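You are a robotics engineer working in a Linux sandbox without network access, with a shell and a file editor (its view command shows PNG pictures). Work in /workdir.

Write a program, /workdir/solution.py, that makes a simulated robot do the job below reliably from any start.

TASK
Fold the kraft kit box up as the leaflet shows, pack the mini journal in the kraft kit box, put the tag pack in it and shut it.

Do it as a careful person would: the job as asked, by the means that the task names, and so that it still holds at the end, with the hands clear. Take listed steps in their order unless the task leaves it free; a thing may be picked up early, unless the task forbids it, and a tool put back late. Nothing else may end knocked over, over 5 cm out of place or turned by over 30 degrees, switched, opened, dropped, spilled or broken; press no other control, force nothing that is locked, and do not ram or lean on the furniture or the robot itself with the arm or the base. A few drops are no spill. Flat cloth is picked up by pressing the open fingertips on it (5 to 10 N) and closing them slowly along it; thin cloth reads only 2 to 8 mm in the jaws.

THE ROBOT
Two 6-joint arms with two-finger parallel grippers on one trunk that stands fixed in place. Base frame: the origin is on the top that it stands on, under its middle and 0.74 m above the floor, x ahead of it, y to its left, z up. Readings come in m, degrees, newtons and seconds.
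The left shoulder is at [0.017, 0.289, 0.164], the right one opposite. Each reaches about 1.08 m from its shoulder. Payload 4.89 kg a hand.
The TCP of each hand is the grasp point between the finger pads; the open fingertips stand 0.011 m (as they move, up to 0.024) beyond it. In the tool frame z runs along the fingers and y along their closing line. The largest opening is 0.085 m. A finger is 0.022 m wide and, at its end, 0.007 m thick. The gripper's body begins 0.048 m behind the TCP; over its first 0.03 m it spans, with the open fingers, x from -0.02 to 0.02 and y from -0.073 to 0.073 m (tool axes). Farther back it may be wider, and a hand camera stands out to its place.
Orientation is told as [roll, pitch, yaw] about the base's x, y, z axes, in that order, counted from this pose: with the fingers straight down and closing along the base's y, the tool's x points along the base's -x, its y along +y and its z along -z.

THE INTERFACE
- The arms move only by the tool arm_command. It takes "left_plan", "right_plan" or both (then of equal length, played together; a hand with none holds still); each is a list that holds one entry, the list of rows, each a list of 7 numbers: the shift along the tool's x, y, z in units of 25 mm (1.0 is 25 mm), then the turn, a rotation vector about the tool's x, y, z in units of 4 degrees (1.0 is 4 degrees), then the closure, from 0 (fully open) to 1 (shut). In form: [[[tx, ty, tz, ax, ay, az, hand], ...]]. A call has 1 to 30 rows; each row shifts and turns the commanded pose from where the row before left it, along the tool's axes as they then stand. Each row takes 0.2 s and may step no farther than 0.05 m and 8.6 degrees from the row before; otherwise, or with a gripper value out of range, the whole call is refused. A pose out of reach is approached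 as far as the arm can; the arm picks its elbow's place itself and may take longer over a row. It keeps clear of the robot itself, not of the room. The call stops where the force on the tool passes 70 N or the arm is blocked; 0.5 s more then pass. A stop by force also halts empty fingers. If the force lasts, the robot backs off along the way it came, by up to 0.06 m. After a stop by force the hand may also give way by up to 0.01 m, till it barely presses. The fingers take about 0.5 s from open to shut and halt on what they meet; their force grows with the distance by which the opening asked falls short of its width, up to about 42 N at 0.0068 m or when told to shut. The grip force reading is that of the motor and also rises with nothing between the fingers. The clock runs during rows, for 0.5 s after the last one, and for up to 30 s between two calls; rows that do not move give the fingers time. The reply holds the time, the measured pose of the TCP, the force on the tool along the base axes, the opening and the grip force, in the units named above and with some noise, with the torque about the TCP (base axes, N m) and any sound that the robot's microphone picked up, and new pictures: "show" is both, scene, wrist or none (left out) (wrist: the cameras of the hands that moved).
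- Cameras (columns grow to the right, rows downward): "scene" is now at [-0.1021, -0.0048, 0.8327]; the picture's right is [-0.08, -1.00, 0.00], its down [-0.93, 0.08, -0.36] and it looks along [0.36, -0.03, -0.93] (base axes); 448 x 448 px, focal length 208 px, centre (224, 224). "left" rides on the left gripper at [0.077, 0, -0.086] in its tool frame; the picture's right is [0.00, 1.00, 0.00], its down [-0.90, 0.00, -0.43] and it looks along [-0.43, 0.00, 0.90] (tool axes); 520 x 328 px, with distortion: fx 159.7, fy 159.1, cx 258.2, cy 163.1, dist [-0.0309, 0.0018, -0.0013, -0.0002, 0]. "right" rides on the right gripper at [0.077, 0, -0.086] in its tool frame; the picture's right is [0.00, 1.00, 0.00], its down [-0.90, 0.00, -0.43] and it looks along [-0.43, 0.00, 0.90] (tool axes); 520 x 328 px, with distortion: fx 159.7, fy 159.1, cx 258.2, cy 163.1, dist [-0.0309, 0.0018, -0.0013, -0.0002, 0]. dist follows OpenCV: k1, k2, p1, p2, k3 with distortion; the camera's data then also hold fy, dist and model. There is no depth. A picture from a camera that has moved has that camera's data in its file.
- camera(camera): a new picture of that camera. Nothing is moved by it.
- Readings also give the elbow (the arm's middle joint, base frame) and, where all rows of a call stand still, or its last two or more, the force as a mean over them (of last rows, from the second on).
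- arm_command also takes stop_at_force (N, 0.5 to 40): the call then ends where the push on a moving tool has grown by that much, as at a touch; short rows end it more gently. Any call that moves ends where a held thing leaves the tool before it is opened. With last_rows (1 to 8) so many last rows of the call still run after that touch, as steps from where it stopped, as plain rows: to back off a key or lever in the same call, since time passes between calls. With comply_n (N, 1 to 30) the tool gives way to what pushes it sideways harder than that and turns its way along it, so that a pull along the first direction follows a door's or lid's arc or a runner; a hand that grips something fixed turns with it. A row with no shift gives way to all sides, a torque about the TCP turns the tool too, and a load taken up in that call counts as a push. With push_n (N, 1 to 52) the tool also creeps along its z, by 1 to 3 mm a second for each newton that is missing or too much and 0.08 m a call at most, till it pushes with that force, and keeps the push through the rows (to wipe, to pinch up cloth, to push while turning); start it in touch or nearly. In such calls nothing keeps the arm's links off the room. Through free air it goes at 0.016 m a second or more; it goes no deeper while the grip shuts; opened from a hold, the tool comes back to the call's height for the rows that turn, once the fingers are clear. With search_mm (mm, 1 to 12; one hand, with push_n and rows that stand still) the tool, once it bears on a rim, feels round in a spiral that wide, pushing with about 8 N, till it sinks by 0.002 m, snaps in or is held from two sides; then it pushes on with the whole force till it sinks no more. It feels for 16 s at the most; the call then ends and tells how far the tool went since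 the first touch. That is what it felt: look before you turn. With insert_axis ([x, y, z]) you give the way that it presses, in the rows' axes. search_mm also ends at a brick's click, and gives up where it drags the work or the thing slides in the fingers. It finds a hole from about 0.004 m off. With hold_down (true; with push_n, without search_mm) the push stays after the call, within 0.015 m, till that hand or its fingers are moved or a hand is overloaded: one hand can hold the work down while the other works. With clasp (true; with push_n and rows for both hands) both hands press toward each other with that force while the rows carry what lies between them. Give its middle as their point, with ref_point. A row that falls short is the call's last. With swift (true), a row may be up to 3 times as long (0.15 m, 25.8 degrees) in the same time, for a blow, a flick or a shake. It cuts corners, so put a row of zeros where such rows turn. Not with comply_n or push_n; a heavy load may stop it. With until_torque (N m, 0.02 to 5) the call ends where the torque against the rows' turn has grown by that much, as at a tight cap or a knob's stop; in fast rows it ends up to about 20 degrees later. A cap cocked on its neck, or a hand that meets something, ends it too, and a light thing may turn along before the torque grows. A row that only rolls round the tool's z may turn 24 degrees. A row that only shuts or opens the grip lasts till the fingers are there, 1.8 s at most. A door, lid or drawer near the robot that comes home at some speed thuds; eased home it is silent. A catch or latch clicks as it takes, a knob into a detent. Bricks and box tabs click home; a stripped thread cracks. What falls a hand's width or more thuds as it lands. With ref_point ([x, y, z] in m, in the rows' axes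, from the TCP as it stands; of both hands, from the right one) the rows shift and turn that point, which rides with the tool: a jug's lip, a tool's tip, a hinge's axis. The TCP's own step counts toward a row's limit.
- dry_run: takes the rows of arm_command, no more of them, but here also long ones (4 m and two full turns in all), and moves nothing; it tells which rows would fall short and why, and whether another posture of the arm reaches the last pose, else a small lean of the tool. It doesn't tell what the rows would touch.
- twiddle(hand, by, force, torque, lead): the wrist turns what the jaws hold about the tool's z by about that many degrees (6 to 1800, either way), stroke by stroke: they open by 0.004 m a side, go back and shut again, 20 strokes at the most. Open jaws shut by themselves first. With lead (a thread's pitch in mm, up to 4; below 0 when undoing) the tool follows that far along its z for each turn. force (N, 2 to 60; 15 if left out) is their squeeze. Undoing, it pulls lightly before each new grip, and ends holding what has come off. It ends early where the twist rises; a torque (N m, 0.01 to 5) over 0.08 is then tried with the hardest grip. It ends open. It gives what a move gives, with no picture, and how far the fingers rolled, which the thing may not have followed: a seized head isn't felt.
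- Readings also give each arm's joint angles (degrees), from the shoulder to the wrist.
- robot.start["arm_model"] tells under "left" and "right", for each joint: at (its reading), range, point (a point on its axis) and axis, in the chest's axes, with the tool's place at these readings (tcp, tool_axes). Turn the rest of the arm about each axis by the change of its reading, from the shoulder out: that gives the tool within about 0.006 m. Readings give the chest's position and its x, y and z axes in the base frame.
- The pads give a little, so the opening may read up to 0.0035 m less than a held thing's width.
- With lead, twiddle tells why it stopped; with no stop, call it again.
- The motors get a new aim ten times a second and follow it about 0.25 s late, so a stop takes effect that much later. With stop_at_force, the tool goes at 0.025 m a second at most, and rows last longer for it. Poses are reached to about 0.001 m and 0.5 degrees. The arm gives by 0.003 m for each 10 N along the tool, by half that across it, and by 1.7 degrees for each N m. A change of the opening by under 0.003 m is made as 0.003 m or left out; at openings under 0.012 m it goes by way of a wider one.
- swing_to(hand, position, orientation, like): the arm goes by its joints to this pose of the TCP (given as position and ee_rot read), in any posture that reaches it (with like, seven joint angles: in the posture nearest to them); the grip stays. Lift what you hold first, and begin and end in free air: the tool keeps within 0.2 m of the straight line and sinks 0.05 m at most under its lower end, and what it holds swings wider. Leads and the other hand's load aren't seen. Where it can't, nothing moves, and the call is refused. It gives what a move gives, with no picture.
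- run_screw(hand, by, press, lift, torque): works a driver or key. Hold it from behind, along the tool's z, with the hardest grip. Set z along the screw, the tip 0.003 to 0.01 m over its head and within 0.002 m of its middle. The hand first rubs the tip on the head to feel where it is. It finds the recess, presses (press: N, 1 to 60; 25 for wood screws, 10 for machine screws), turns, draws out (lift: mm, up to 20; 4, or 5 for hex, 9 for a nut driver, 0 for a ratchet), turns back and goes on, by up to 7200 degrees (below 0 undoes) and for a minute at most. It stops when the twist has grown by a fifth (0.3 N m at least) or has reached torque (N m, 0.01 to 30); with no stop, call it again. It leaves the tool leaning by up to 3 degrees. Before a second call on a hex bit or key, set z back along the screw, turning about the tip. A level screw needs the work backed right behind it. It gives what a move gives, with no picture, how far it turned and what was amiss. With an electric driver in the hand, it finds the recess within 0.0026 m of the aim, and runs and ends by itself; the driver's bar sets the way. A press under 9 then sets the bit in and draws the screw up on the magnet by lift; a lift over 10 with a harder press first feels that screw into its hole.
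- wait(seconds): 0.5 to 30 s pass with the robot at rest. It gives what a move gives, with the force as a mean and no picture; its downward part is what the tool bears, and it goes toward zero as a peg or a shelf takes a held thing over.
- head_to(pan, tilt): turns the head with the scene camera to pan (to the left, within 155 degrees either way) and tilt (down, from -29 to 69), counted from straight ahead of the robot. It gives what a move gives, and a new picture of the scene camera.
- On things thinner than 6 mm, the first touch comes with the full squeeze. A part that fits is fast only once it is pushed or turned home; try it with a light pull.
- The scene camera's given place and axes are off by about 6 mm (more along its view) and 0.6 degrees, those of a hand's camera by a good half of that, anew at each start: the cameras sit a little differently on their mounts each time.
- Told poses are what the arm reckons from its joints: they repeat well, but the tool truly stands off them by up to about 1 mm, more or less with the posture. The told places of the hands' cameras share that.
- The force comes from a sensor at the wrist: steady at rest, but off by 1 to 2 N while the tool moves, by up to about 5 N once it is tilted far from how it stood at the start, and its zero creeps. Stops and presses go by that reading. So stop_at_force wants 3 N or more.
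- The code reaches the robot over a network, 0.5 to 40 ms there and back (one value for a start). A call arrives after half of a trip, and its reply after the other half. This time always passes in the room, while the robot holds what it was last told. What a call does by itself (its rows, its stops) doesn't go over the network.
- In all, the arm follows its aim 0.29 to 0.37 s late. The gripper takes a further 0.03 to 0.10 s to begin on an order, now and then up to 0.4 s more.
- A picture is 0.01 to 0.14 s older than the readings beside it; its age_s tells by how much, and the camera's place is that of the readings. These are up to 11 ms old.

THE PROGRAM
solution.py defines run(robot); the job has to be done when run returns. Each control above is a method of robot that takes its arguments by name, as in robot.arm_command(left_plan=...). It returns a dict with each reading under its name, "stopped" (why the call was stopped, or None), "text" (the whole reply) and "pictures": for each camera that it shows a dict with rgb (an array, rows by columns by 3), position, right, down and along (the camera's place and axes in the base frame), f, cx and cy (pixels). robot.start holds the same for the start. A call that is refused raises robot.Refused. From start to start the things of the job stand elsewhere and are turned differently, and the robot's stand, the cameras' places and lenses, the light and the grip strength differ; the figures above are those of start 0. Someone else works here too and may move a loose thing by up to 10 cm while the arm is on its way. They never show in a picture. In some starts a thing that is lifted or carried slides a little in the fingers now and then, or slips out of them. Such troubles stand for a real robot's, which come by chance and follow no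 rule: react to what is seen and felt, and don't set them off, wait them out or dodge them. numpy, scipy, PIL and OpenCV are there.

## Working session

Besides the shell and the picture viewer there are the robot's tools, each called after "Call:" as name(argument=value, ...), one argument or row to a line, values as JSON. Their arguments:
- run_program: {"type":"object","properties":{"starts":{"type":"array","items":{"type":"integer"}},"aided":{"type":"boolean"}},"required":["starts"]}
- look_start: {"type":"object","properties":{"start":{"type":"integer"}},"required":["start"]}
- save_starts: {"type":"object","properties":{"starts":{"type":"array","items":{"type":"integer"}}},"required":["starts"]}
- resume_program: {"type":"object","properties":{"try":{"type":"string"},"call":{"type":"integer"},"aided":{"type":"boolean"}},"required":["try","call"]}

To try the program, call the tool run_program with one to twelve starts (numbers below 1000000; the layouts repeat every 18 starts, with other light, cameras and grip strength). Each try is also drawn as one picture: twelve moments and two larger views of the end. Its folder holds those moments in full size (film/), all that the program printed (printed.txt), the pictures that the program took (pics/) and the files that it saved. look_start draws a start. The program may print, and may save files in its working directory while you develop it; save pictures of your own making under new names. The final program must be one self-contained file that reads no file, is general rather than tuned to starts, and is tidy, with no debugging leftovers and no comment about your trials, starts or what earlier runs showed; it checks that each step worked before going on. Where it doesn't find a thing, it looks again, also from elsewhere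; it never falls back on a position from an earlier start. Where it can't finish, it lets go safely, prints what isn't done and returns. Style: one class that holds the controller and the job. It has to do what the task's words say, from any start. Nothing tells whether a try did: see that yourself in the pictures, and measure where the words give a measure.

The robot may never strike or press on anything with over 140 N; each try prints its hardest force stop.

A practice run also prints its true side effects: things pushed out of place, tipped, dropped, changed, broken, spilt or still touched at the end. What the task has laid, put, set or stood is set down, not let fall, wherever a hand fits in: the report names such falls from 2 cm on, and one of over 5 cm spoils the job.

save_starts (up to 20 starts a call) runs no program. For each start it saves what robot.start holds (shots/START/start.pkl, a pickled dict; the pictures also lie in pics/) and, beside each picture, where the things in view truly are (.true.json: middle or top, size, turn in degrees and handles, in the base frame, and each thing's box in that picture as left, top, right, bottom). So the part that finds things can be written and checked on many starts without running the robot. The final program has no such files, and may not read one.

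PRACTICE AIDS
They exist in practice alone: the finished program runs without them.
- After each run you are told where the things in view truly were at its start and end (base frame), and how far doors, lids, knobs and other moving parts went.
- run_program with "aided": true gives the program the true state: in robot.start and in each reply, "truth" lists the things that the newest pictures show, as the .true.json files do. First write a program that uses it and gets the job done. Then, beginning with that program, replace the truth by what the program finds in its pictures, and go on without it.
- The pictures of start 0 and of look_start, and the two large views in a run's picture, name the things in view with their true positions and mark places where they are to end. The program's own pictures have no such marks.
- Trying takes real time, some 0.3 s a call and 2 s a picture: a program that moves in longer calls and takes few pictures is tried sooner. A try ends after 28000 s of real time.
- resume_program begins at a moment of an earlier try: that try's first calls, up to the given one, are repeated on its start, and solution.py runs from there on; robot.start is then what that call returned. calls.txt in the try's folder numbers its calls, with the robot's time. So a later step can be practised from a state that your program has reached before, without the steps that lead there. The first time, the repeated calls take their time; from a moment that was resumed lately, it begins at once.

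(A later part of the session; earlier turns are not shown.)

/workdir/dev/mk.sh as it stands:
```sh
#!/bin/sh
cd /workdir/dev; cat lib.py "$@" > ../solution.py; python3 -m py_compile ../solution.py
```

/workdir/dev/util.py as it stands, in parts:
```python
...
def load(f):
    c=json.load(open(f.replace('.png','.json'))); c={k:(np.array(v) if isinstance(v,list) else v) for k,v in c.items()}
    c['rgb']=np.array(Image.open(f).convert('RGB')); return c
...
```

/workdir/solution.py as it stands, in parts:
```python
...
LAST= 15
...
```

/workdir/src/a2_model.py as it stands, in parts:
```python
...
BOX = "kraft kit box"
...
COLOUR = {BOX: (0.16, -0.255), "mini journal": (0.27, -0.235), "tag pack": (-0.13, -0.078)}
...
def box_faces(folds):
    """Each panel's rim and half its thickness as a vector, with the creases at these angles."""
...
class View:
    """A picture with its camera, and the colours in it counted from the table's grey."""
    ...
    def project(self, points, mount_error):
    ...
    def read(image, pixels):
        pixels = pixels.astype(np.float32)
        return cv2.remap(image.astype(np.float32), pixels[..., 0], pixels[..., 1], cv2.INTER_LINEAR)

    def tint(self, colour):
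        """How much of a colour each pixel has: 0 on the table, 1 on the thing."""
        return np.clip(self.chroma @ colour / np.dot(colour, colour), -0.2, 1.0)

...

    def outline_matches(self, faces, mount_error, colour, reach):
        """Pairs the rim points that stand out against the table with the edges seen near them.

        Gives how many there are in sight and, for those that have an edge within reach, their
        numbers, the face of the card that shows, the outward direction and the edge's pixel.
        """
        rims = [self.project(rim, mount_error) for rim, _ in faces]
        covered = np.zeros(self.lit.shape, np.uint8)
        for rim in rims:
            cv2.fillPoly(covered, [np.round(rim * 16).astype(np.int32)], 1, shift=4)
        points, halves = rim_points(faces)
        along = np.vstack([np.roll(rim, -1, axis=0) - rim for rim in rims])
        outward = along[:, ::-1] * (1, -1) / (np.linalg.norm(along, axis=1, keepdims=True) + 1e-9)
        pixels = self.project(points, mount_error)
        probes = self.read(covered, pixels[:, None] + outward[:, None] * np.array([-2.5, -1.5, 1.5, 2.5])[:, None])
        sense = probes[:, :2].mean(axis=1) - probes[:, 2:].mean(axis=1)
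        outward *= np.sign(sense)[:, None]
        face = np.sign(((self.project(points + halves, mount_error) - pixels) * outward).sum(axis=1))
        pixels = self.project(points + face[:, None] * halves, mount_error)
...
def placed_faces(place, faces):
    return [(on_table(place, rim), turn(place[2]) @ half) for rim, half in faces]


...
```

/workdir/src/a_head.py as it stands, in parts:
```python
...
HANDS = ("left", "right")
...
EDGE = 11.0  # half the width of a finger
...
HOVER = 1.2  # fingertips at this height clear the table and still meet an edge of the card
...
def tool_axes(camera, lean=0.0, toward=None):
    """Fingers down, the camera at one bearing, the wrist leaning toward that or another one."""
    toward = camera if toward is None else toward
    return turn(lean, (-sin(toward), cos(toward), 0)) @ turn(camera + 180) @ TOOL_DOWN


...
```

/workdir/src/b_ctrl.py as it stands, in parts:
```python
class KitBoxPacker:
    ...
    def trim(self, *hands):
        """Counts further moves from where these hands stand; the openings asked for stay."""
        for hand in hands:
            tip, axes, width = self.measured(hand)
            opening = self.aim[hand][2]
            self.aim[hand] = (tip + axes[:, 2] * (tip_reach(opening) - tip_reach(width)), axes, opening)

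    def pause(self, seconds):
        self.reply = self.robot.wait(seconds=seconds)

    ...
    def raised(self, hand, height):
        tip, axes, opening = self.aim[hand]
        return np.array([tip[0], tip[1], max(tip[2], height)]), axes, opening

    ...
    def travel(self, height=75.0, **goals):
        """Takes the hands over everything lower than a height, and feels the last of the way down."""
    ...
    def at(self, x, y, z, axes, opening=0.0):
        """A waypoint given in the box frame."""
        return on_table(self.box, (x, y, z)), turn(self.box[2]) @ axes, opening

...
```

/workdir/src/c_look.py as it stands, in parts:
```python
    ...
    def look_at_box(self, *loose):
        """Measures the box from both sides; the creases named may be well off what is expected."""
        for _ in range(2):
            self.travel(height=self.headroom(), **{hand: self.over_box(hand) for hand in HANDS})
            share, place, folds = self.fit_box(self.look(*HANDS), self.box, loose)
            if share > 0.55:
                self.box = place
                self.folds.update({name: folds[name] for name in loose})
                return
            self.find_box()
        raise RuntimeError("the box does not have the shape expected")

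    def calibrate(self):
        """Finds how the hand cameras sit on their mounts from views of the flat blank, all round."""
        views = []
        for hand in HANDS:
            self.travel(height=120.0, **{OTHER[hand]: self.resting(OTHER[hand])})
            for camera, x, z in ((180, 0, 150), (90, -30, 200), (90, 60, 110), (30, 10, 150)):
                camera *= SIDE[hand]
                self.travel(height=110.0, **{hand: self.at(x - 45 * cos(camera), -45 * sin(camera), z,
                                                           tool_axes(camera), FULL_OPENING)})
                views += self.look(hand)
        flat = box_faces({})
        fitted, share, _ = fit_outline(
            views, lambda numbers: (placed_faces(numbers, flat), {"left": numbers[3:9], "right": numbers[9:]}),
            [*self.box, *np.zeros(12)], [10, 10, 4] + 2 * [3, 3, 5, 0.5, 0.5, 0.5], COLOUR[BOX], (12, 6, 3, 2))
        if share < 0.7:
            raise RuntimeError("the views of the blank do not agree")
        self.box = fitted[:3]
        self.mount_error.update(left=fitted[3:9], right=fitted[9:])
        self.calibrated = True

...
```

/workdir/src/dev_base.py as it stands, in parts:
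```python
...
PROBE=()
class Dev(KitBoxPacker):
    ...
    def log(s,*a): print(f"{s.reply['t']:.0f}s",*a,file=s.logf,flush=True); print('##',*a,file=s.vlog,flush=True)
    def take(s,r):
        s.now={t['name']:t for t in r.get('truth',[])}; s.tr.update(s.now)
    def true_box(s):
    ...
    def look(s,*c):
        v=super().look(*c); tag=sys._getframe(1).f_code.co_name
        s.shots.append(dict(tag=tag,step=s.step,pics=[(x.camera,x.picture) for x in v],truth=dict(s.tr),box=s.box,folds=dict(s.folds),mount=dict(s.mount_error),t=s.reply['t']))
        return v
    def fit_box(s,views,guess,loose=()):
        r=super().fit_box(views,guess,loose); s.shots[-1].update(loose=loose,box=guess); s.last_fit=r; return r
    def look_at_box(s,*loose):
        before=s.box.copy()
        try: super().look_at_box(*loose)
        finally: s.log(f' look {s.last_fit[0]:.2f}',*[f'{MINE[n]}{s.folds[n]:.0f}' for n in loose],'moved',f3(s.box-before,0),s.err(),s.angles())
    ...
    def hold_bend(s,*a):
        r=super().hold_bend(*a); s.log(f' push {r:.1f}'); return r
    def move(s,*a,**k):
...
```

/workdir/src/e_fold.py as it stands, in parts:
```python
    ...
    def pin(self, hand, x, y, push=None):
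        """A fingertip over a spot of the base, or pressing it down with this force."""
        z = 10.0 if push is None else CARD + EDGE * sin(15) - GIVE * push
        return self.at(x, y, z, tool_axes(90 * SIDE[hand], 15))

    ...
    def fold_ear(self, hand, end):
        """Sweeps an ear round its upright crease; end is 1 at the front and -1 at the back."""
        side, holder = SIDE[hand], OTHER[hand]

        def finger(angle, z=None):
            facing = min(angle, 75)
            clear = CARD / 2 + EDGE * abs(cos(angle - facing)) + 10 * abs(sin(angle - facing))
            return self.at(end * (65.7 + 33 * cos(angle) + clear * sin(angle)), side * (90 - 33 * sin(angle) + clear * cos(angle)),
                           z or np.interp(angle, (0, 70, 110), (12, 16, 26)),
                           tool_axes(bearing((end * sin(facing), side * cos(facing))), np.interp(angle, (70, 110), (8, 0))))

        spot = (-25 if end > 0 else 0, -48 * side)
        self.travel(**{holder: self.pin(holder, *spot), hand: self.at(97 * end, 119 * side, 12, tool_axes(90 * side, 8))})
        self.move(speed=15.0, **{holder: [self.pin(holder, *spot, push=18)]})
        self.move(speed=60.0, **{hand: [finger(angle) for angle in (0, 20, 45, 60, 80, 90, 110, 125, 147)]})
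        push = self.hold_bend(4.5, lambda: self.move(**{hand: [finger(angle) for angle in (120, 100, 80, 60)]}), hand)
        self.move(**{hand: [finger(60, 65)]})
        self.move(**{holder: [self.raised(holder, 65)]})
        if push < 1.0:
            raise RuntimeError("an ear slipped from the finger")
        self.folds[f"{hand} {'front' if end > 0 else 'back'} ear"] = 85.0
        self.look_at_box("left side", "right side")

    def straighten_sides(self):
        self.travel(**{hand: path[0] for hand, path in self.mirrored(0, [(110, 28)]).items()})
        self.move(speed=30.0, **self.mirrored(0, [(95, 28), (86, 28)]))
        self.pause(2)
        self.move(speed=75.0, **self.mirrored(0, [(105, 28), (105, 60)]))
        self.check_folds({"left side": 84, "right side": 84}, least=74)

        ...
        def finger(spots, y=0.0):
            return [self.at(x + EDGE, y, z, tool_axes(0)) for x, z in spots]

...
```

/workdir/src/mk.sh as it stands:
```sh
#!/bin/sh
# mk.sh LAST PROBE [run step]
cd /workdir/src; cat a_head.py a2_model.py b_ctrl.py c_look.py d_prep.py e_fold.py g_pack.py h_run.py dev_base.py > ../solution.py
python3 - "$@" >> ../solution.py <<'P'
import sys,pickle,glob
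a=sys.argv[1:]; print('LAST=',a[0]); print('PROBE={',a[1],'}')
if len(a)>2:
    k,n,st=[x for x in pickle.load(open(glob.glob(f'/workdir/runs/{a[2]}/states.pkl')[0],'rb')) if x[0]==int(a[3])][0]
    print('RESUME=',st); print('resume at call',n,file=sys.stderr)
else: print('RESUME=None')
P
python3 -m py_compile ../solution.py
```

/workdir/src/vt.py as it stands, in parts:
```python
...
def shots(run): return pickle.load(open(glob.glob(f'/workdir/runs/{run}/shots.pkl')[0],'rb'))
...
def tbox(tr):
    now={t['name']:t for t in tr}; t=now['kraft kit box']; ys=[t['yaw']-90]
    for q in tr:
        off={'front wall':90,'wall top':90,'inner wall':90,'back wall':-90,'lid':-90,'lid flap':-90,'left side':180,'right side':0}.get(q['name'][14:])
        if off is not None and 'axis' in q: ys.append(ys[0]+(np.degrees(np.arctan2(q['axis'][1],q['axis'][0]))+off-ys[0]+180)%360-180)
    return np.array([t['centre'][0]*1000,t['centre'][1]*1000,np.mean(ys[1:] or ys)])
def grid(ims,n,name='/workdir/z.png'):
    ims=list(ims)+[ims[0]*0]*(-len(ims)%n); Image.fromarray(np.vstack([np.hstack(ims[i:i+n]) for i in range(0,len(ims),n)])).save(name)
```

```bash
cd /workdir/src; cat > v7.py <<'E'
from vt import *
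S=shots('035_start13')
ims=[]
for s in S:
    if s['tag']=='look_at_box' and s['step']>=3: ims+= [p['rgb'] for c,p in s['pics']]
grid(ims[2:8]+ims[-4:-2],2)
E
python3 v7.py
```

```text
(no output)
```

View /workdir/z.png

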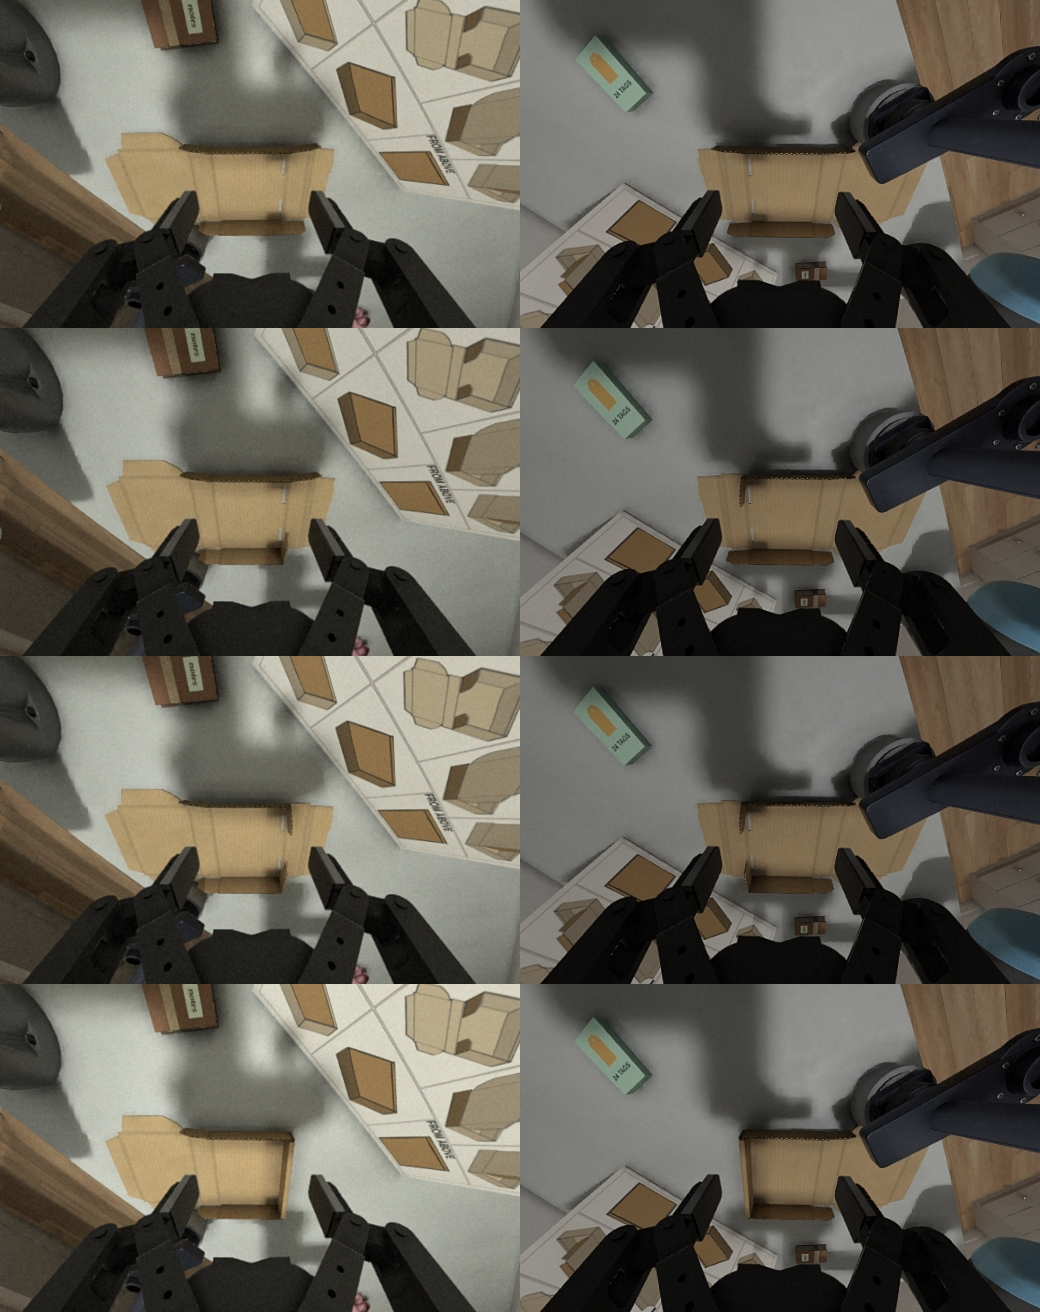

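```bash
cd /workdir/src; python3 - <<'E'
import re
s=open('a2_model.py').read()
s=s.replace('''    def outline_matches(self, faces, mount_error, colour, reach):''','''    def silhouette(self, faces, mount_error):
        covered = np.zeros(self.lit.shape, np.uint8)
        for rim, _ in faces:
            cv2.fillPoly(covered, [np.round(self.project(rim, mount_error) * 16).astype(np.int32)], 1, shift=4)
        return covered

    def outline_matches(self, faces, mount_error, colour, reach):''')
s=s.replace('''        covered = np.zeros(self.lit.shape, np.uint8)
        for rim in rims:
            cv2.fillPoly(covered, [np.round(rim * 16).astype(np.int32)], 1, shift=4)
        points, halves''','''        covered = self.silhouette(faces, mount_error)
        points, halves''')
open('a2_model.py','w').write(s)
E
sh mk.sh 15 ""
cat > v8.py <<'E'
from vt import *
import solution as S
for run in ('035_start0','035_start1','035_start13'):
  for s in shots(run):
    if s['tag']!='look_at_box' or s['step']<3 or not s['folds']['left side']: continue
    V=[S.View(c,p) for c,p in s['pics']]; box=tbox(list(s['truth'].values())); out=''
    for name in ('right front ear','left front ear','right back ear','left back ear'):
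        if s['folds']['front wall'] and 'front' in name: continue
        n=t=0
        for v in V:
            a,b=(v.silhouette(S.placed_faces(box,S.box_faces({**s['folds'],name:x})),s['mount'][v.camera]) for x in (-5,85))
            R=(a>cv2.dilate(b,np.ones((4,4))))&v.lit
            n+=R.sum(); t+=v.tint(S.COLOUR[S.BOX])[R].sum()
        out+=f" {s['folds'][name]:.0f}:{t/max(n,1):.2f}({n})"
    print(run,s['step'],out)
E
python3 v8.py
```

```text
035_start0 3  0:0.84(226) 0:0.94(232) 0:0.92(198) 0:0.88(170)
035_start0 4  85:-0.01(228) 0:0.94(232) 0:0.97(192) 0:0.88(173)
035_start1 3  0:0.85(234) 0:0.87(231) 0:0.97(198) 0:0.93(169)
035_start13 3  0:0.57(195) 0:0.63(289) 0:0.74(226) 0:0.61(150)
035_start13 4  85:0.28(194) 0:0.64(280) 0:0.74(229) 0:0.64(147)
035_start13 5  85:0.28(201) 85:0.37(290) 0:0.71(237) 0:0.72(146)
035_start13 6  85:0.24(192) 85:0.35(277) 0:0.76(228) 0:0.63(149)
035_start13 7  0:0.70(232) 0:0.57(144)
035_start13 8  0:0.59(230) 0:0.46(146)
```

```bash
cd /workdir/src; sed -i "s/box=tbox(list(s\['truth'\].values()))/box=S.fit_outline(V,lambda n:(S.placed_faces(n,S.box_faces(s['folds'])),s['mount']),s['box'],[8,8,3],S.COLOUR[S.BOX],(14,7,3,2))[0]/" v8.py; python3 v8.py
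```

```text
035_start0 3  0:0.83(237) 0:0.94(240) 0:0.91(194) 0:0.87(172)
035_start0 4  85:-0.01(229) 0:0.95(233) 0:0.96(195) 0:0.87(171)
035_start1 3  0:0.84(235) 0:0.89(238) 0:0.97(200) 0:0.90(177)
035_start13 3  0:0.93(230) 0:0.97(244) 0:0.97(190) 0:0.93(182)
035_start13 4  85:0.07(219) 0:0.97(245) 0:0.99(186) 0:0.94(182)
035_start13 5  85:0.08(245) 85:0.15(242) 0:0.98(187) 0:0.93(182)
035_start13 6  85:0.06(218) 85:0.13(248) 0:0.98(188) 0:0.91(194)
035_start13 7  0:0.95(193) 0:0.93(183)
035_start13 8  0:0.85(186) 0:0.85(190)
```

```bash
cd /workdir/src; python3 - <<'E'
s=open('c_look.py').read()
s=s.replace('''            share, place, folds = self.fit_box(self.look(*HANDS), self.box, loose)
            if share > 0.55:
                self.box = place
                self.folds.update({name: folds[name] for name in loose})
                return
''','''            views = self.look(*HANDS)
            share, place, folds = self.fit_box(views, self.box, loose)
            if share > 0.55:
                self.box = place
                self.folds.update({name: folds[name] for name in loose})
                return views
''')
s=s.replace('''    def calibrate(self):''','''    def sticks_out(self, views, name, angle):
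        """Whether there is card where a panel would stick out of the box at this other angle."""
        tints = []
        for view in views:
            other, expected = (view.silhouette(placed_faces(self.box, box_faces(folds)), self.mount_error[view.camera])
                               for folds in ({**self.folds, name: angle}, self.folds))
            tints += list(view.tint(COLOUR[BOX])[(other > cv2.dilate(expected, np.ones((4, 4)))) & view.lit])
        return sum(tints) > 0.5 * len(tints)

    def calibrate(self):''')
open('c_look.py','w').write(s)
s=open('e_fold.py').read()
a=s.index("        push = self.hold_bend(4.5"); b=s.index("    def straighten_sides")
s=s[:a]+'''        self.pause(4.5)
        self.move(**{hand: [finger(angle) for angle in (120, 100, 80, 60)] + [finger(60, 65)]})
        self.move(**{holder: [self.raised(holder, 65)]})
        ear = f"{hand} {'front' if end > 0 else 'back'} ear"
        self.folds[ear] = 85.0
        if self.sticks_out(self.look_at_box("left side", "right side"), ear, -5.0):
            raise RuntimeError(f"the {ear} still sticks out")

'''+s[b:]
open('e_fold.py','w').write(s)
s=open('dev_base.py').read()
s=s.replace("try: super().look_at_box(*loose)","try: return super().look_at_box(*loose)")
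s=s.replace("s.tr.update(s.now)","s.tr.update(s.now)")
open('dev_base.py','w').write(s)
E
sh mk.sh 15 ""
```

```text
(no output)
```

Call:
run_program(
  starts=[0,1,2],
  aided=true,
)

```text
start 0: the program ran to its end; ended at 302 s after 151 calls; force stops 0; side effects: none; picture: runs/036_start0/film.png
truly, at the start (base frame, m): kraft kit box middle [0.159, -0.016, 0.002], turned 103.0 degrees; mini journal middle [0.123, -0.281, 0.009], turned -177.0 degrees; kraft kit box inside top [0.157, -0.016, 0.003], turned 103.0 degrees; tag pack middle [0.158, 0.194, 0.008], turned 100.0 degrees; kraft kit box inner wall middle [0.29, 0.015, 0.002], turned to 0.0 degrees (shut 90.0, open 0.0); kraft kit box wall top middle [0.268, 0.009, 0.002], turned to -0.0 degrees (shut 90.0, open 0.0); kraft kit box front wall middle [0.245, 0.004, 0.002], turned to -0.0 degrees (shut 90.0, open 0.0); kraft kit box right front ear middle [0.222, 0.108, 0.002], turned to 0.0 degrees (shut 90.0, open 0.0)
truly, at the end (base frame, m): kraft kit box middle [0.215, 0.017, 0.002], turned 54.0 degrees; mini journal middle [0.302, -0.273, 0.009], turned 145.0 degrees; kraft kit box inside top [0.213, 0.018, 0.003], turned 54.0 degrees; tag pack middle [0.307, 0.279, 0.008], turned 137.0 degrees; kraft kit box right side middle [0.267, 0.088, 0.021], turned to 84.6 degrees (shut 90.0, open 0.0); kraft kit box left side middle [0.162, -0.055, 0.021], turned to 84.2 degrees (shut 90.0, open 0.0); kraft kit box left front ear middle [0.232, -0.076, 0.023], turned to 83.5 degrees (shut 90.0, open 0.0); kraft kit box right front ear middle [0.308, 0.028, 0.023], turned to 83.9 degrees (shut 90.0, open 0.0); kraft kit box inner wall middle [0.276, -0.028, 0.047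], turned to 62.2 degrees (shut 90.0, open 0.0); kraft kit box right back ear middle [0.197, 0.142, 0.021], turned to -5.5 degrees (shut 90.0, open 0.0); kraft kit box left back ear middle [0.09, -0.004, 0.021], turned to -4.5 degrees (shut 90.0, open 0.0); kraft kit box front wall middle [0.28, -0.031, 0.017], turned to 51.6 degrees (shut 90.0, open 0.0); kraft kit box back wall middle [0.143, 0.069, 0.002], turned to 0.0 degrees (shut 90.0, open 0.0); kraft kit box right lid wing middle [0.13, 0.198, 0.002], turned to 0.1 degrees (shut 90.0, open 0.0); kraft kit box left lid wing middle [0.016, 0.042, 0.002], turned to 0.2 degrees (shut 90.0, open 0.0); kraft kit box lid middle [0.075, 0.118, 0.002], turned to -0.0 degrees (shut 90.0, open 0.0)
truly, parts that move: kraft kit box inner wall turns from 90 (shut) to 0 (open) degrees: 0 at the start, -1.2 to 114.2 on the way, 62.2 at the end; kraft kit box wall top turns from 90 (shut) to 0 (open) degrees: -0 at the start, -1.5 to 98.5 on the way, 39.8 at the end; kraft kit box front wall turns from 90 (shut) to 0 (open) degrees: -0 at the start, -0 to 90.4 on the way, 51.6 at the end; kraft kit box right front ear turns from 90 (shut) to 0 (open) degrees: 0 at the start, -18.8 to 145 on the way, 83.9 at the end; kraft kit box left front ear turns from 90 (shut) to 0 (open) degrees: 0 at the start, -17 to 144.3 on the way, 83.5 at the end; kraft kit box left side turns from 90 (shut) to 0 (open) degrees: 0 at the start, 0 to 143.8 on the way, 84.2 at the end; kraft kit box right side turns from 90 (shut) to 0 (open) degrees: 0 at the start, 0 to 144.6 on the way, 84.6 at the end; kraft kit box left back ear turns from 90 (shut) to 0 (open) degrees: 0 at the start, -17.4 to 0.1 on the way, -4.5 at the end

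start 1: the program ran to its end; ended at 298 s after 152 calls; force stops 0; side effects: kit box is still touched; picture: runs/036_start1/film.png
truly, at the start (base frame, m): kraft kit box middle [0.205, -0.09, 0.002], turned 79.0 degrees; mini journal middle [0.207, -0.297, 0.009], turned 15.0 degrees; kraft kit box inside top [0.203, -0.089, 0.003], turned 79.0 degrees; tag pack middle [0.263, 0.183, 0.008], turned 38.0 degrees; kraft kit box right front ear middle [0.313, -0.002, 0.002], turned to 0.0 degrees (shut 90.0, open 0.0); kraft kit box inner wall middle [0.337, -0.115, 0.002], turned to 0.0 degrees (shut 90.0, open 0.0); kraft kit box wall top middle [0.315, -0.11, 0.002], turned to -0.0 degrees (shut 90.0, open 0.0)
truly, at the end (base frame, m): kraft kit box middle [0.215, 0.027, 0.001], turned 54.0 degrees; mini journal middle [0.303, -0.289, 0.009], turned 5.0 degrees; kraft kit box inside top [0.213, 0.028, 0.003], turned 54.0 degrees; tag pack middle [0.308, 0.277, 0.008], turned 58.0 degrees; kraft kit box right side middle [0.266, 0.097, 0.021], turned to 87.8 degrees (shut 90.0, open 0.0); kraft kit box right back ear middle [0.199, 0.154, 0.02], turned to -15.1 degrees (shut 90.0, open 0.0); kraft kit box back wall middle [0.143, 0.079, 0.002], turned to 0.4 degrees (shut 90.0, open 0.0); kraft kit box right front ear middle [0.307, 0.037, 0.022], turned to 84.1 degrees (shut 90.0, open 0.0); kraft kit box left front ear middle [0.231, -0.067, 0.025], turned to 83.1 degrees (shut 90.0, open 0.0); kraft kit box left side middle [0.161, -0.046, 0.021], turned to 79.4 degrees (shut 90.0, open 0.0); kraft kit box front wall middle [0.286, -0.026, 0.002], turned to 1.0 degrees (shut 90.0, open 0.0); kraft kit box wall top middle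 [0.305, -0.039, 0.002], turned to 1.3 degrees (shut 90.0, open 0.0); kraft kit box lid middle [0.076, 0.129, 0.002], turned to -0.2 degrees (shut 90.0, open 0.0); kraft kit box right lid wing middle [0.131, 0.208, 0.002], turned to 0.1 degrees (shut 90.0, open 0.0); kraft kit box left back ear middle [0.09, 0.006, 0.02], turned to -1.2 degrees (shut 90.0, open 0.0); kraft kit box inner wall middle [0.323, -0.052, 0.003], turned to -1.3 degrees (shut 90.0, open 0.0)
truly, parts that move: kraft kit box right front ear turns from 90 (shut) to 0 (open) degrees: 0 at the start, -34.8 to 145.5 on the way, 84.1 at the end; kraft kit box inner wall turns from 90 (shut) to 0 (open) degrees: 0 at the start, -1.4 to 13.5 on the way, -1.3 at the end; kraft kit box wall top turns from 90 (shut) to 0 (open) degrees: -0 at the start, -0.5 to 15.9 on the way, 1.3 at the end; kraft kit box front wall turns from 90 (shut) to 0 (open) degrees: -0 at the start, -0.1 to 17.1 on the way, 1 at the end; kraft kit box left front ear turns from 90 (shut) to 0 (open) degrees: 0 at the start, -1.9 to 143.8 on the way, 83.1 at the end; kraft kit box left side turns from 90 (shut) to 0 (open) degrees: 0 at the start, 0 to 135.9 on the way, 79.4 at the end; kraft kit box right side turns from 90 (shut) to 0 (open) degrees: 0 at the start, 0 to 150.1 on the way, 87.8 at the end; kraft kit box left back ear turns from 90 (shut) to 0 (open) degrees: 0 at the start, -2 to 0 on the way, -1.2 at the end

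start 2: the program ran to its end; ended at 263 s after 140 calls; force stops 0; side effects: kit box is still touched; picture: runs/036_start2/film.png
truly, at the start (base frame, m): kraft kit box middle [0.195, 0.011, 0.002], turned 102.0 degrees; mini journal middle [0.194, -0.279, 0.009], turned 28.0 degrees; kraft kit box inside top [0.194, 0.011, 0.003], turned 102.0 degrees; tag pack middle [0.209, 0.187, 0.008], turned -54.0 degrees; kraft kit box inner wall middle [0.326, 0.04, 0.002], turned to 0.0 degrees (shut 90.0, open 0.0); kraft kit box wall top middle [0.305, 0.035, 0.002], turned to -0.0 degrees (shut 90.0, open 0.0); kraft kit box front wall middle [0.282, 0.03, 0.002], turned to -0.0 degrees (shut 90.0, open 0.0); kraft kit box right front ear middle [0.261, 0.134, 0.002], turned to 0.0 degrees (shut 90.0, open 0.0)
truly, at the end (base frame, m): kraft kit box middle [0.21, 0.021, 0.001], turned 55.0 degrees; mini journal middle [0.302, -0.272, 0.009], turned 10.0 degrees; kraft kit box inside top [0.209, 0.022, 0.003], turned 55.0 degrees; tag pack middle [0.307, 0.276, 0.008], turned -27.0 degrees; kraft kit box right side middle [0.261, 0.093, 0.021], turned to 84.3 degrees (shut 90.0, open 0.0); kraft kit box right back ear middle [0.191, 0.146, 0.02], turned to -4.6 degrees (shut 90.0, open 0.0); kraft kit box back wall middle [0.138, 0.073, 0.002], turned to 0.3 degrees (shut 90.0, open 0.0); kraft kit box right front ear middle [0.303, 0.034, 0.023], turned to 83.8 degrees (shut 90.0, open 0.0); kraft kit box left front ear middle [0.228, -0.071, 0.023], turned to 83.6 degrees (shut 90.0, open 0.0); kraft kit box left side middle [0.159, -0.051, 0.021], turned to 84.1 degrees (shut 90.0, open 0.0); kraft kit box front wall middle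 [0.282, -0.03, 0.002], turned to 1.8 degrees (shut 90.0, open 0.0); kraft kit box wall top middle [0.301, -0.043, 0.003], turned to 0.4 degrees (shut 90.0, open 0.0); kraft kit box lid middle [0.07, 0.121, 0.002], turned to -0.1 degrees (shut 90.0, open 0.0); kraft kit box right lid wing middle [0.124, 0.201, 0.002], turned to 0.1 degrees (shut 90.0, open 0.0); kraft kit box left back ear middle [0.086, -0.001, 0.021], turned to -4.0 degrees (shut 90.0, open 0.0); kraft kit box inner wall middle [0.319, -0.056, 0.003], turned to -1.3 degrees (shut 90.0, open 0.0)
truly, parts that move: kraft kit box inner wall turns from 90 (shut) to 0 (open) degrees: 0 at the start, -1.3 to 13.8 on the way, -1.3 at the end; kraft kit box wall top turns from 90 (shut) to 0 (open) degrees: -0 at the start, -0.7 to 16.5 on the way, 0.4 at the end; kraft kit box front wall turns from 90 (shut) to 0 (open) degrees: -0 at the start, -0 to 16.9 on the way, 1.8 at the end; kraft kit box right front ear turns from 90 (shut) to 0 (open) degrees: 0 at the start, -17.7 to 145.3 on the way, 83.8 at the end; kraft kit box left side turns from 90 (shut) to 0 (open) degrees: 0 at the start, 0 to 143.8 on the way, 84.1 at the end; kraft kit box right side turns from 90 (shut) to 0 (open) degrees: 0 at the start, 0 to 144.2 on the way, 84.3 at the end; kraft kit box left front ear turns from 90 (shut) to 0 (open) degrees: 0 at the start, -16.8 to 145 on the way, 83.6 at the end; kraft kit box left back ear turns from 90 (shut) to 0 (open) degrees: 0 at the start, -17.2 to 0.1 on the way, -4 at the end
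```

```bash
cd /workdir/runs; for s in 0 1 2; do echo == $s; sed -n '/\[6\]/,$p' 036_start$s/log.txt | cut -c1-220; done
```

```text
== 0
212s [6] call 102 set the sides upright
225s  look 0.76 S+84 S-87 moved [0 0 -0] err[-0.3 -0.1 -0.1] S+85 S-84 E+84 E-83
225s [7] call 111 fold the front wall over the ears
267s  push 8.9
282s  !! roll_inner_wall 282s |lF[-3 -1 31] |R [60.5 -17.3 15.0] F[3 1 3] w21.6 stopped in row 8 (right hand): the held thing left the tool; the commanded pose is now the measured one
302s  look 0.78 F42 moved [-1 -3 -0] err[-1.1 -0.5 -0.2] S+85 S-84 E+84 E-84 F52 T40 I62
302s FAIL the front wall has not stayed up
302s err[-1.1 -0.5 -0.2] S+85 S-84 E+84 E-84 F52 T40 I62
== 1
244s [6] call 123 set the sides upright
257s  look 0.83 S+86 S-81 moved [-0 -0 0] err[-0.7 -0.7 0.2] S+88 S-80 E+84 E-83 e+-15
257s [7] call 132 fold the front wall over the ears
298s  push 0.8
298s FAIL the front wall slipped from the finger
298s err[-1.5 -1.3 0.2] S+88 S-79 E+84 E-83 e+-15
== 2
210s [6] call 111 set the sides upright
223s  look 0.79 S+85 S-86 moved [-0 0 -0] err[-1.0 -0.6 -0.2] S+84 S-84 E+84 E-84
223s [7] call 120 fold the front wall over the ears
263s  push 0.5
263s FAIL the front wall slipped from the finger
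263s err[-1.6 0.2 0.6] S+84 S-84 E+84 E-84 F2
```

```bash
cd /workdir/runs; for s in 036_start0 036_start1 036_start2 035_start13; do echo == $s; grep -E "^(raise_front|roll_inner|## +!!)" $s/moves.txt | cut -c1-200; done; grep -n "fold_front\|def " ../dev/e1[0-9].py | head -5; ls ../dev
```

```text
== 036_start0
raise_front_wall.travel 230s |L [-35.4 45.1 54.8] |R [176.4 0.8 55.1] F[0 1 2]
raise_front_wall.descend 233s |L [-35.3 45.0 10.3] |R [177.8 -0.0 4.7]
raise_front_wall 234s |L [-34.5 45.2 4.7] e[0.5 0.2 9.7] F[-8 -2 32]
raise_front_wall 236s |lF[-7 -2 32] |R [163.3 -0.2 1.5] F[6 -1 1]
raise_front_wall 239s |lF[-7 -2 32] |R [163.7 0.2 -0.1] e[4.2 0.2 1.4] F[11 -1 3]
raise_front_wall 240s |lF[-7 -2 32] |R [149.8 -0.1 43.1] e[2.8 -0.1 1.1] F[8 -1 3]
raise_front_wall 244s |lF[-7 -2 32] |R [177.1 -0.1 5.9]
raise_front_wall 246s |lF[-7 -2 32] |R [163.7 -0.2 0.9] e[1.2 -0.2 -0.3] F[4 -0 1]
raise_front_wall 249s |lF[-6 -1 32] |R [163.7 -0.4 -0.2] e[4.2 -0.4 1.3] F[10 -1 3]
raise_front_wall 250s |lF[-7 -1 32] |R [149.6 -0.2 42.8] e[2.6 -0.2 0.8] F[7 -1 2]
raise_front_wall 255s |lF[-7 -3 32] |R [65.1 -15.1 70.2] F[2 1 3]
raise_front_wall 258s |lF[-7 -3 32] |R [35.2 -14.3 26.7] e[-1.3 0.7 2.7] F[-2 0 9]
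raise_front_wall.hold_bend 266s |lF[-5 -3 32] |R [24.4 -15.1 94.8]
roll_inner_wall.travel 271s |lF[-4 -2 31] |R [95.2 -18.0 106.4]
roll_inner_wall 273s |lF[-4 -2 31] |R [76.6 -18.3 48.7]
roll_inner_wall 275s |lF[-4 -2 31] |R [41.2 -17.7 49.0] F[3 -1 -0] w75.7
roll_inner_wall 277s |lF[-4 -2 31] |R [57.7 -17.8 36.8] e[3.9 0.2 2.3] F[9 -4 5] w46.4
roll_inner_wall 279s |lF[-4 -1 31] |R [58.2 -17.5 30.3] e[1.4 0.5 4.3] F[4 -3 9] w37.2
##  !! roll_inner_wall 282s |lF[-3 -1 31] |R [60.5 -17.3 15.0] F[3 1 3] w21.6 stopped in row 8 (right hand): the held thing left the tool; the commanded pose is now the measured one
roll_inner_wall 283s |R [59.6 -17.6 10.0] F[-0 1 2] w24.5
roll_inner_wall 285s |R [62.5 -17.9 9.7] F[-2 2 -1] w13.9
roll_inner_wall 286s |lF[3 -1 5] |R [64.3 -18.1 11.6] F[-3 2 -1] w11.2
roll_inner_wall 287s |lF[2 -1 5] |R [65.4 -17.8 11.6] e[-0.2 0.2 -1.4] F[-1 1 -2] w9.2
roll_inner_wall 292s |R [65.4 -0.2 47.8]
roll_inner_wall 294s |R [63.6 0.1 41.6] e[-1.9 0.1 8.6] F[-5 -7 26]
roll_inner_wall 296s |R [65.3 -0.5 75.1]
roll_inner_wall 298s |L [-34.0 45.3 74.3]
== 036_start1
raise_front_wall.travel 262s |L [-35.5 44.7 54.5] |R [176.9 0.3 56.5] e[-0.1 0.3 1.5]
raise_front_wall.descend 264s |L [-35.0 44.7 9.9] |R [176.5 -0.1 4.1]
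raise_front_wall 266s |L [-34.7 44.9 4.6] e[0.3 -0.1 9.5] F[-8 -2 32]
raise_front_wall 268s |lF[-8 -1 32] |R [163.1 0.1 1.7] F[4 -1 -1]
raise_front_wall 270s |lF[-8 -1 32] |R [163.2 0.2 0.0] e[3.7 0.2 1.5] F[12 -3 1]
raise_front_wall 272s |lF[-8 -1 32] |R [146.6 0.1 42.3]
raise_front_wall 276s |lF[-7 -1 32] |R [177.1 0.2 6.6]
raise_front_wall 278s |lF[-6 -0 32] |R [163.6 -0.3 1.2] F[5 -1 -1]
raise_front_wall 280s |lF[-7 -1 32] |R [163.6 -0.0 0.0] e[4.1 -0.0 1.5] F[15 -3 3]
raise_front_wall 282s |lF[-6 -0 31] |R [149.6 -0.4 42.8] e[2.6 -0.4 0.8] F[9 -1 2]
raise_front_wall 286s |lF[-6 -1 32] |R [65.2 -16.2 69.7] e[0.2 -1.2 -0.3]
raise_front_wall 289s |lF[-6 -1 31] |R [36.1 -15.6 23.3]
raise_front_wall.hold_bend 297s |lF[-4 -0 31] |R [24.5 -15.5 94.7]
== 036_start2
raise_front_wall.travel 227s |L [-35.9 45.6 54.2] e[-0.9 0.6 -0.8] |R [176.9 -0.1 55.6]
raise_front_wall.descend 230s |L [-34.6 44.7 10.2] |R [177.6 0.3 5.7]
raise_front_wall 232s |L [-34.7 45.0 5.0] e[0.3 0.0 9.9] F[-7 -2 31]
raise_front_wall 234s |lF[-7 -1 31] |R [163.8 -0.6 1.2] e[1.3 -0.6 0.0] F[5 -2 -1]
raise_front_wall 236s |lF[-7 -1 31] |R [163.7 -0.1 0.0] e[4.2 -0.1 1.5] F[14 -3 4]
raise_front_wall 238s |lF[-7 -1 32] |R [146.7 -0.4 42.2]
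raise_front_wall 241s |lF[-7 -1 31] |R [176.3 -0.6 6.4]
raise_front_wall 243s |lF[-6 -1 31] |R [163.8 0.4 0.9] e[1.3 0.4 -0.3] F[3 -0 -0]
raise_front_wall 245s |lF[-6 -1 31] |R [164.0 0.6 0.1] e[4.5 0.6 1.6] F[14 -0 4]
raise_front_wall 247s |lF[-6 -1 31] |R [149.7 0.3 42.5] e[2.7 0.3 0.5] F[10 -2 2]
raise_front_wall 251s |lF[-6 -1 31] |R [65.0 -14.9 69.3]
raise_front_wall 255s |lF[-6 -1 31] |R [37.1 -14.7 23.2]
raise_front_wall.hold_bend 262s |lF[-5 -1 30] |R [24.9 -14.7 94.3]
== 035_start13
raise_front_wall.travel 303s |L [-35.7 44.8 55.6] |R [177.3 -1.3 55.7] e[0.3 -1.3 0.7]
raise_front_wall.descend 306s |L [-34.6 44.7 9.5] |R [177.4 -0.1 5.2]
raise_front_wall 307s |L [-33.9 44.9 4.9] e[1.1 -0.1 9.9] F[-10 -2 35]
raise_front_wall 309s |lF[-9 -2 35] |R [163.6 0.4 0.9] e[1.1 0.4 -0.3] F[5 -0 0]
raise_front_wall 311s |lF[-9 -2 34] |R [163.5 0.3 0.1] e[4.0 0.3 1.6] F[15 -2 4]
raise_front_wall 313s |lF[-9 -1 35] |R [149.3 0.4 42.9] e[2.3 0.4 0.9] F[9 -1 2]
raise_front_wall 317s |lF[-9 -1 35] |R [176.5 0.7 6.1]
raise_front_wall 319s |lF[-8 -1 34] |R [163.4 -0.3 0.9] F[4 0 0]
raise_front_wall 321s |lF[-9 -1 34] |R [163.6 -0.4 -0.2] e[4.1 -0.4 1.3] F[12 -4 5]
raise_front_wall 323s |lF[-8 -1 34] |R [148.5 -0.4 41.9] e[1.5 -0.4 -0.1] F[6 1 -0]
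raise_front_wall 327s |lF[-8 -1 34] |R [65.5 -14.9 69.4] F[2 -0 3]
raise_front_wall 331s |lF[-8 -1 34] |R [36.1 -15.0 24.1] F[-1 1 5]
raise_front_wall.hold_bend 338s |lF[-6 -1 34] |R [25.0 -14.8 94.4]
roll_inner_wall.travel 344s |lF[-6 -1 34] |R [94.6 -17.7 105.1]
roll_inner_wall 345s |lF[-6 -1 33] |R [76.5 -18.4 48.5]
roll_inner_wall 348s |lF[-5 -1 34] |R [41.6 -17.5 48.1] F[3 -1 1] w76.4
roll_inner_wall 350s |lF[-6 -1 33] |R [56.8 -17.5 37.0] e[3.0 0.5 2.5] F[5 -3 8] w46.3
roll_inner_wall 352s |lF[-6 -1 34] |R [58.2 -17.5 29.8] e[1.5 0.5 3.8] F[3 -5 12] w39.6
roll_inner_wall 354s |lF[-5 -1 33] |R [60.9 -17.5 14.3] F[2 -1 3] w23.2
roll_inner_wall 356s |lF[-5 -1 33] |R [60.3 -17.2 10.1] e[0.6 0.8 1.1] F[2 0 4] w23.2
roll_inner_wall 357s |lF[-5 -1 33] |R [63.2 -17.2 9.8] F[2 2 3] w17.6
roll_inner_wall 358s |lF[-5 -1 33] |R [65.0 -17.5 9.8] e[0.0 0.5 -2.2] F[2 2 -3] w14.0
roll_inner_wall 360s |lF[-5 -1 34] |R [66.6 -17.9 10.0] e[1.0 0.1 -3.0] F[4 -0 -6] w9.2
roll_inner_wall 365s |lF[-5 -1 34] |R [65.1 0.3 45.8] e[-0.4 0.3 -1.2]
##  !! roll_inner_wall 367s |lF[-5 -1 33] |R [64.9 0.3 42.1] e[-0.6 0.3 9.1] F[-3 -9 27] heard: click, click
roll_inner_wall 369s |lF[-5 -1 33] |R [65.2 -0.1 74.2]
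roll_inner_wall 371s |L [-35.1 45.0 74.5]
../dev/e10.py:1:def run(robot):
../dev/e10.py:4:    def T(ax,az,bx,bz):
../dev/e11.py:1:def run(robot):
../dev/e12.py:1:def run(robot):
../dev/e13.py:1:def run(robot):
e1.py
e10.py
e11.py
e12.py
e13.py
e14.py
e15.py
e16.py
e17.py
e18.py
e2.py
e3.py
e4.py
e5.py
e6.py
e7.py
e8.py
e9.py
lg.sh
lib.py
mk.sh
st1.py
st2.py
st3.py
t.py
top.py
util.py
```

```bash
cd /workdir/src; cat > mk.sh <<'E'
#!/bin/sh
# [X=exp.py] mk.sh LAST PROBE [run step]
cd /workdir/src; cat a_head.py a2_model.py b_ctrl.py c_look.py d_prep.py e_fold.py g_pack.py h_run.py dev_base.py $X > ../solution.py
python3 - "$@" >> ../solution.py <<'P'
import sys,pickle,glob
a=sys.argv[1:]; print('LAST=',a[0]); print('PROBE={',a[1],'}')
if len(a)>2:
    k,n,st=[x for x in pickle.load(open(glob.glob(f'/workdir/runs/{a[2]}/states.pkl')[0],'rb')) if x[0]==int(a[3])][0]
    print('RESUME=',st); print('resume at call',n,file=sys.stderr)
else: print('RESUME=None')
P
python3 -m py_compile ../solution.py
E
cat > x1.py <<'E'
def raise_front_wall(self):
    def finger(spots, y=0.0):
        return [self.at(x + EDGE, y, z, tool_axes(0)) for x, z in spots]
    self.travel(left=self.pin("left", -35, 45), right=finger([(166, 5)])[0])
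    self.move(speed=15.0, left=[self.pin("left", -35, 45, push=36)])
    for depth in (148.5,150,148.5,147):
        self.log('depth',depth)
        self.trim("right")
        self.move(speed=15.0, right=finger([(166, HOVER), (151.5, HOVER)]))
        self.move(speed=6.0, right=finger([(151.5, -1.5), (depth, -1.5), (depth, -1.5)]))
        for p in [(depth+.5, 0), (depth+.3,3),(depth+.2, 7), (depth-1.2, 16.6)]:
            self.move(speed=50.0, right=finger([p]))
        self.move(speed=100.0, right=finger([(170, 17), (166, 6)]))
    raise RuntimeError('x')
Dev.raise_front_wall=raise_front_wall
E
X=x1.py sh mk.sh 7 "'raise_front_wall':'FTI'" 036_start2 7
```

```text
resume at call 120
```

Call:
resume_program(
  try="036_start2",
  call=120,
  aided=true,
)

```text
start 2: the program ran to its end; ended at 266 s after 93 calls; force stops 0; side effects: kit box is still touched; picture: runs/037_start2/film.png
truly, at the start (base frame, m): kraft kit box middle [0.195, 0.011, 0.002], turned 102.0 degrees; mini journal middle [0.194, -0.279, 0.009], turned 28.0 degrees; kraft kit box inside top [0.194, 0.011, 0.003], turned 102.0 degrees; tag pack middle [0.209, 0.187, 0.008], turned -54.0 degrees; kraft kit box inner wall middle [0.326, 0.04, 0.002], turned to 0.0 degrees (shut 90.0, open 0.0); kraft kit box wall top middle [0.305, 0.035, 0.002], turned to -0.0 degrees (shut 90.0, open 0.0); kraft kit box front wall middle [0.282, 0.03, 0.002], turned to -0.0 degrees (shut 90.0, open 0.0); kraft kit box right front ear middle [0.261, 0.134, 0.002], turned to 0.0 degrees (shut 90.0, open 0.0)
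truly, at the end (base frame, m): kraft kit box middle [0.209, 0.022, 0.001], turned 54.0 degrees; mini journal middle [0.302, -0.272, 0.009], turned 10.0 degrees; kraft kit box inside top [0.208, 0.023, 0.003], turned 54.0 degrees; tag pack middle [0.307, 0.276, 0.008], turned -27.0 degrees; kraft kit box inner wall middle [0.318, -0.056, 0.002], turned to 0.6 degrees (shut 90.0, open 0.0); kraft kit box right side middle [0.261, 0.094, 0.021], turned to 84.3 degrees (shut 90.0, open 0.0); kraft kit box right back ear middle [0.19, 0.147, 0.02], turned to -4.6 degrees (shut 90.0, open 0.0); kraft kit box wall top middle [0.3, -0.043, 0.002], turned to 0.4 degrees (shut 90.0, open 0.0); kraft kit box back wall middle [0.137, 0.074, 0.002], turned to 0.3 degrees (shut 90.0, open 0.0); kraft kit box front wall middle [0.282, -0.03, 0.002], turned to 0.0 degrees (shut 90.0, open 0.0); kraft kit box right front ear middle [0.302, 0.035, 0.023], turned to 83.8 degrees (shut 90.0, open 0.0); kraft kit box left front ear middle [0.227, -0.07, 0.023], turned to 83.6 degrees (shut 90.0, open 0.0); kraft kit box left side middle [0.158, -0.05, 0.021], turned to 84.1 degrees (shut 90.0, open 0.0); kraft kit box lid middle [0.069, 0.122, 0.002], turned to -0.1 degrees (shut 90.0, open 0.0); kraft kit box right lid wing middle [0.123, 0.202, 0.002], turned to 0.1 degrees (shut 90.0, open 0.0); kraft kit box left lid wing middle [0.011, 0.045, 0.002], turned to 0.2 degrees (shut 90.0, open 0.0)
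truly, parts that move: kraft kit box inner wall turns from 90 (shut) to 0 (open) degrees: 0 at the start, 0 to 6.3 on the way, 0.6 at the end; kraft kit box wall top turns from 90 (shut) to 0 (open) degrees: -0 at the start, -0.1 to 7.1 on the way, 0.4 at the end; kraft kit box front wall turns from 90 (shut) to 0 (open) degrees: -0 at the start, -0.1 to 7.3 on the way, 0 at the end; kraft kit box right front ear turns from 90 (shut) to 0 (open) degrees: 0 at the start, -17.7 to 145.3 on the way, 83.8 at the end; kraft kit box left side turns from 90 (shut) to 0 (open) degrees: 0 at the start, 0 to 143.8 on the way, 84.1 at the end; kraft kit box right side turns from 90 (shut) to 0 (open) degrees: 0 at the start, 0 to 144.2 on the way, 84.3 at the end; kraft kit box left front ear turns from 90 (shut) to 0 (open) degrees: 0 at the start, -16.8 to 145 on the way, 83.6 at the end; kraft kit box left back ear turns from 90 (shut) to 0 (open) degrees: 0 at the start, -17.2 to 0.1 on the way, -4 at the end
```

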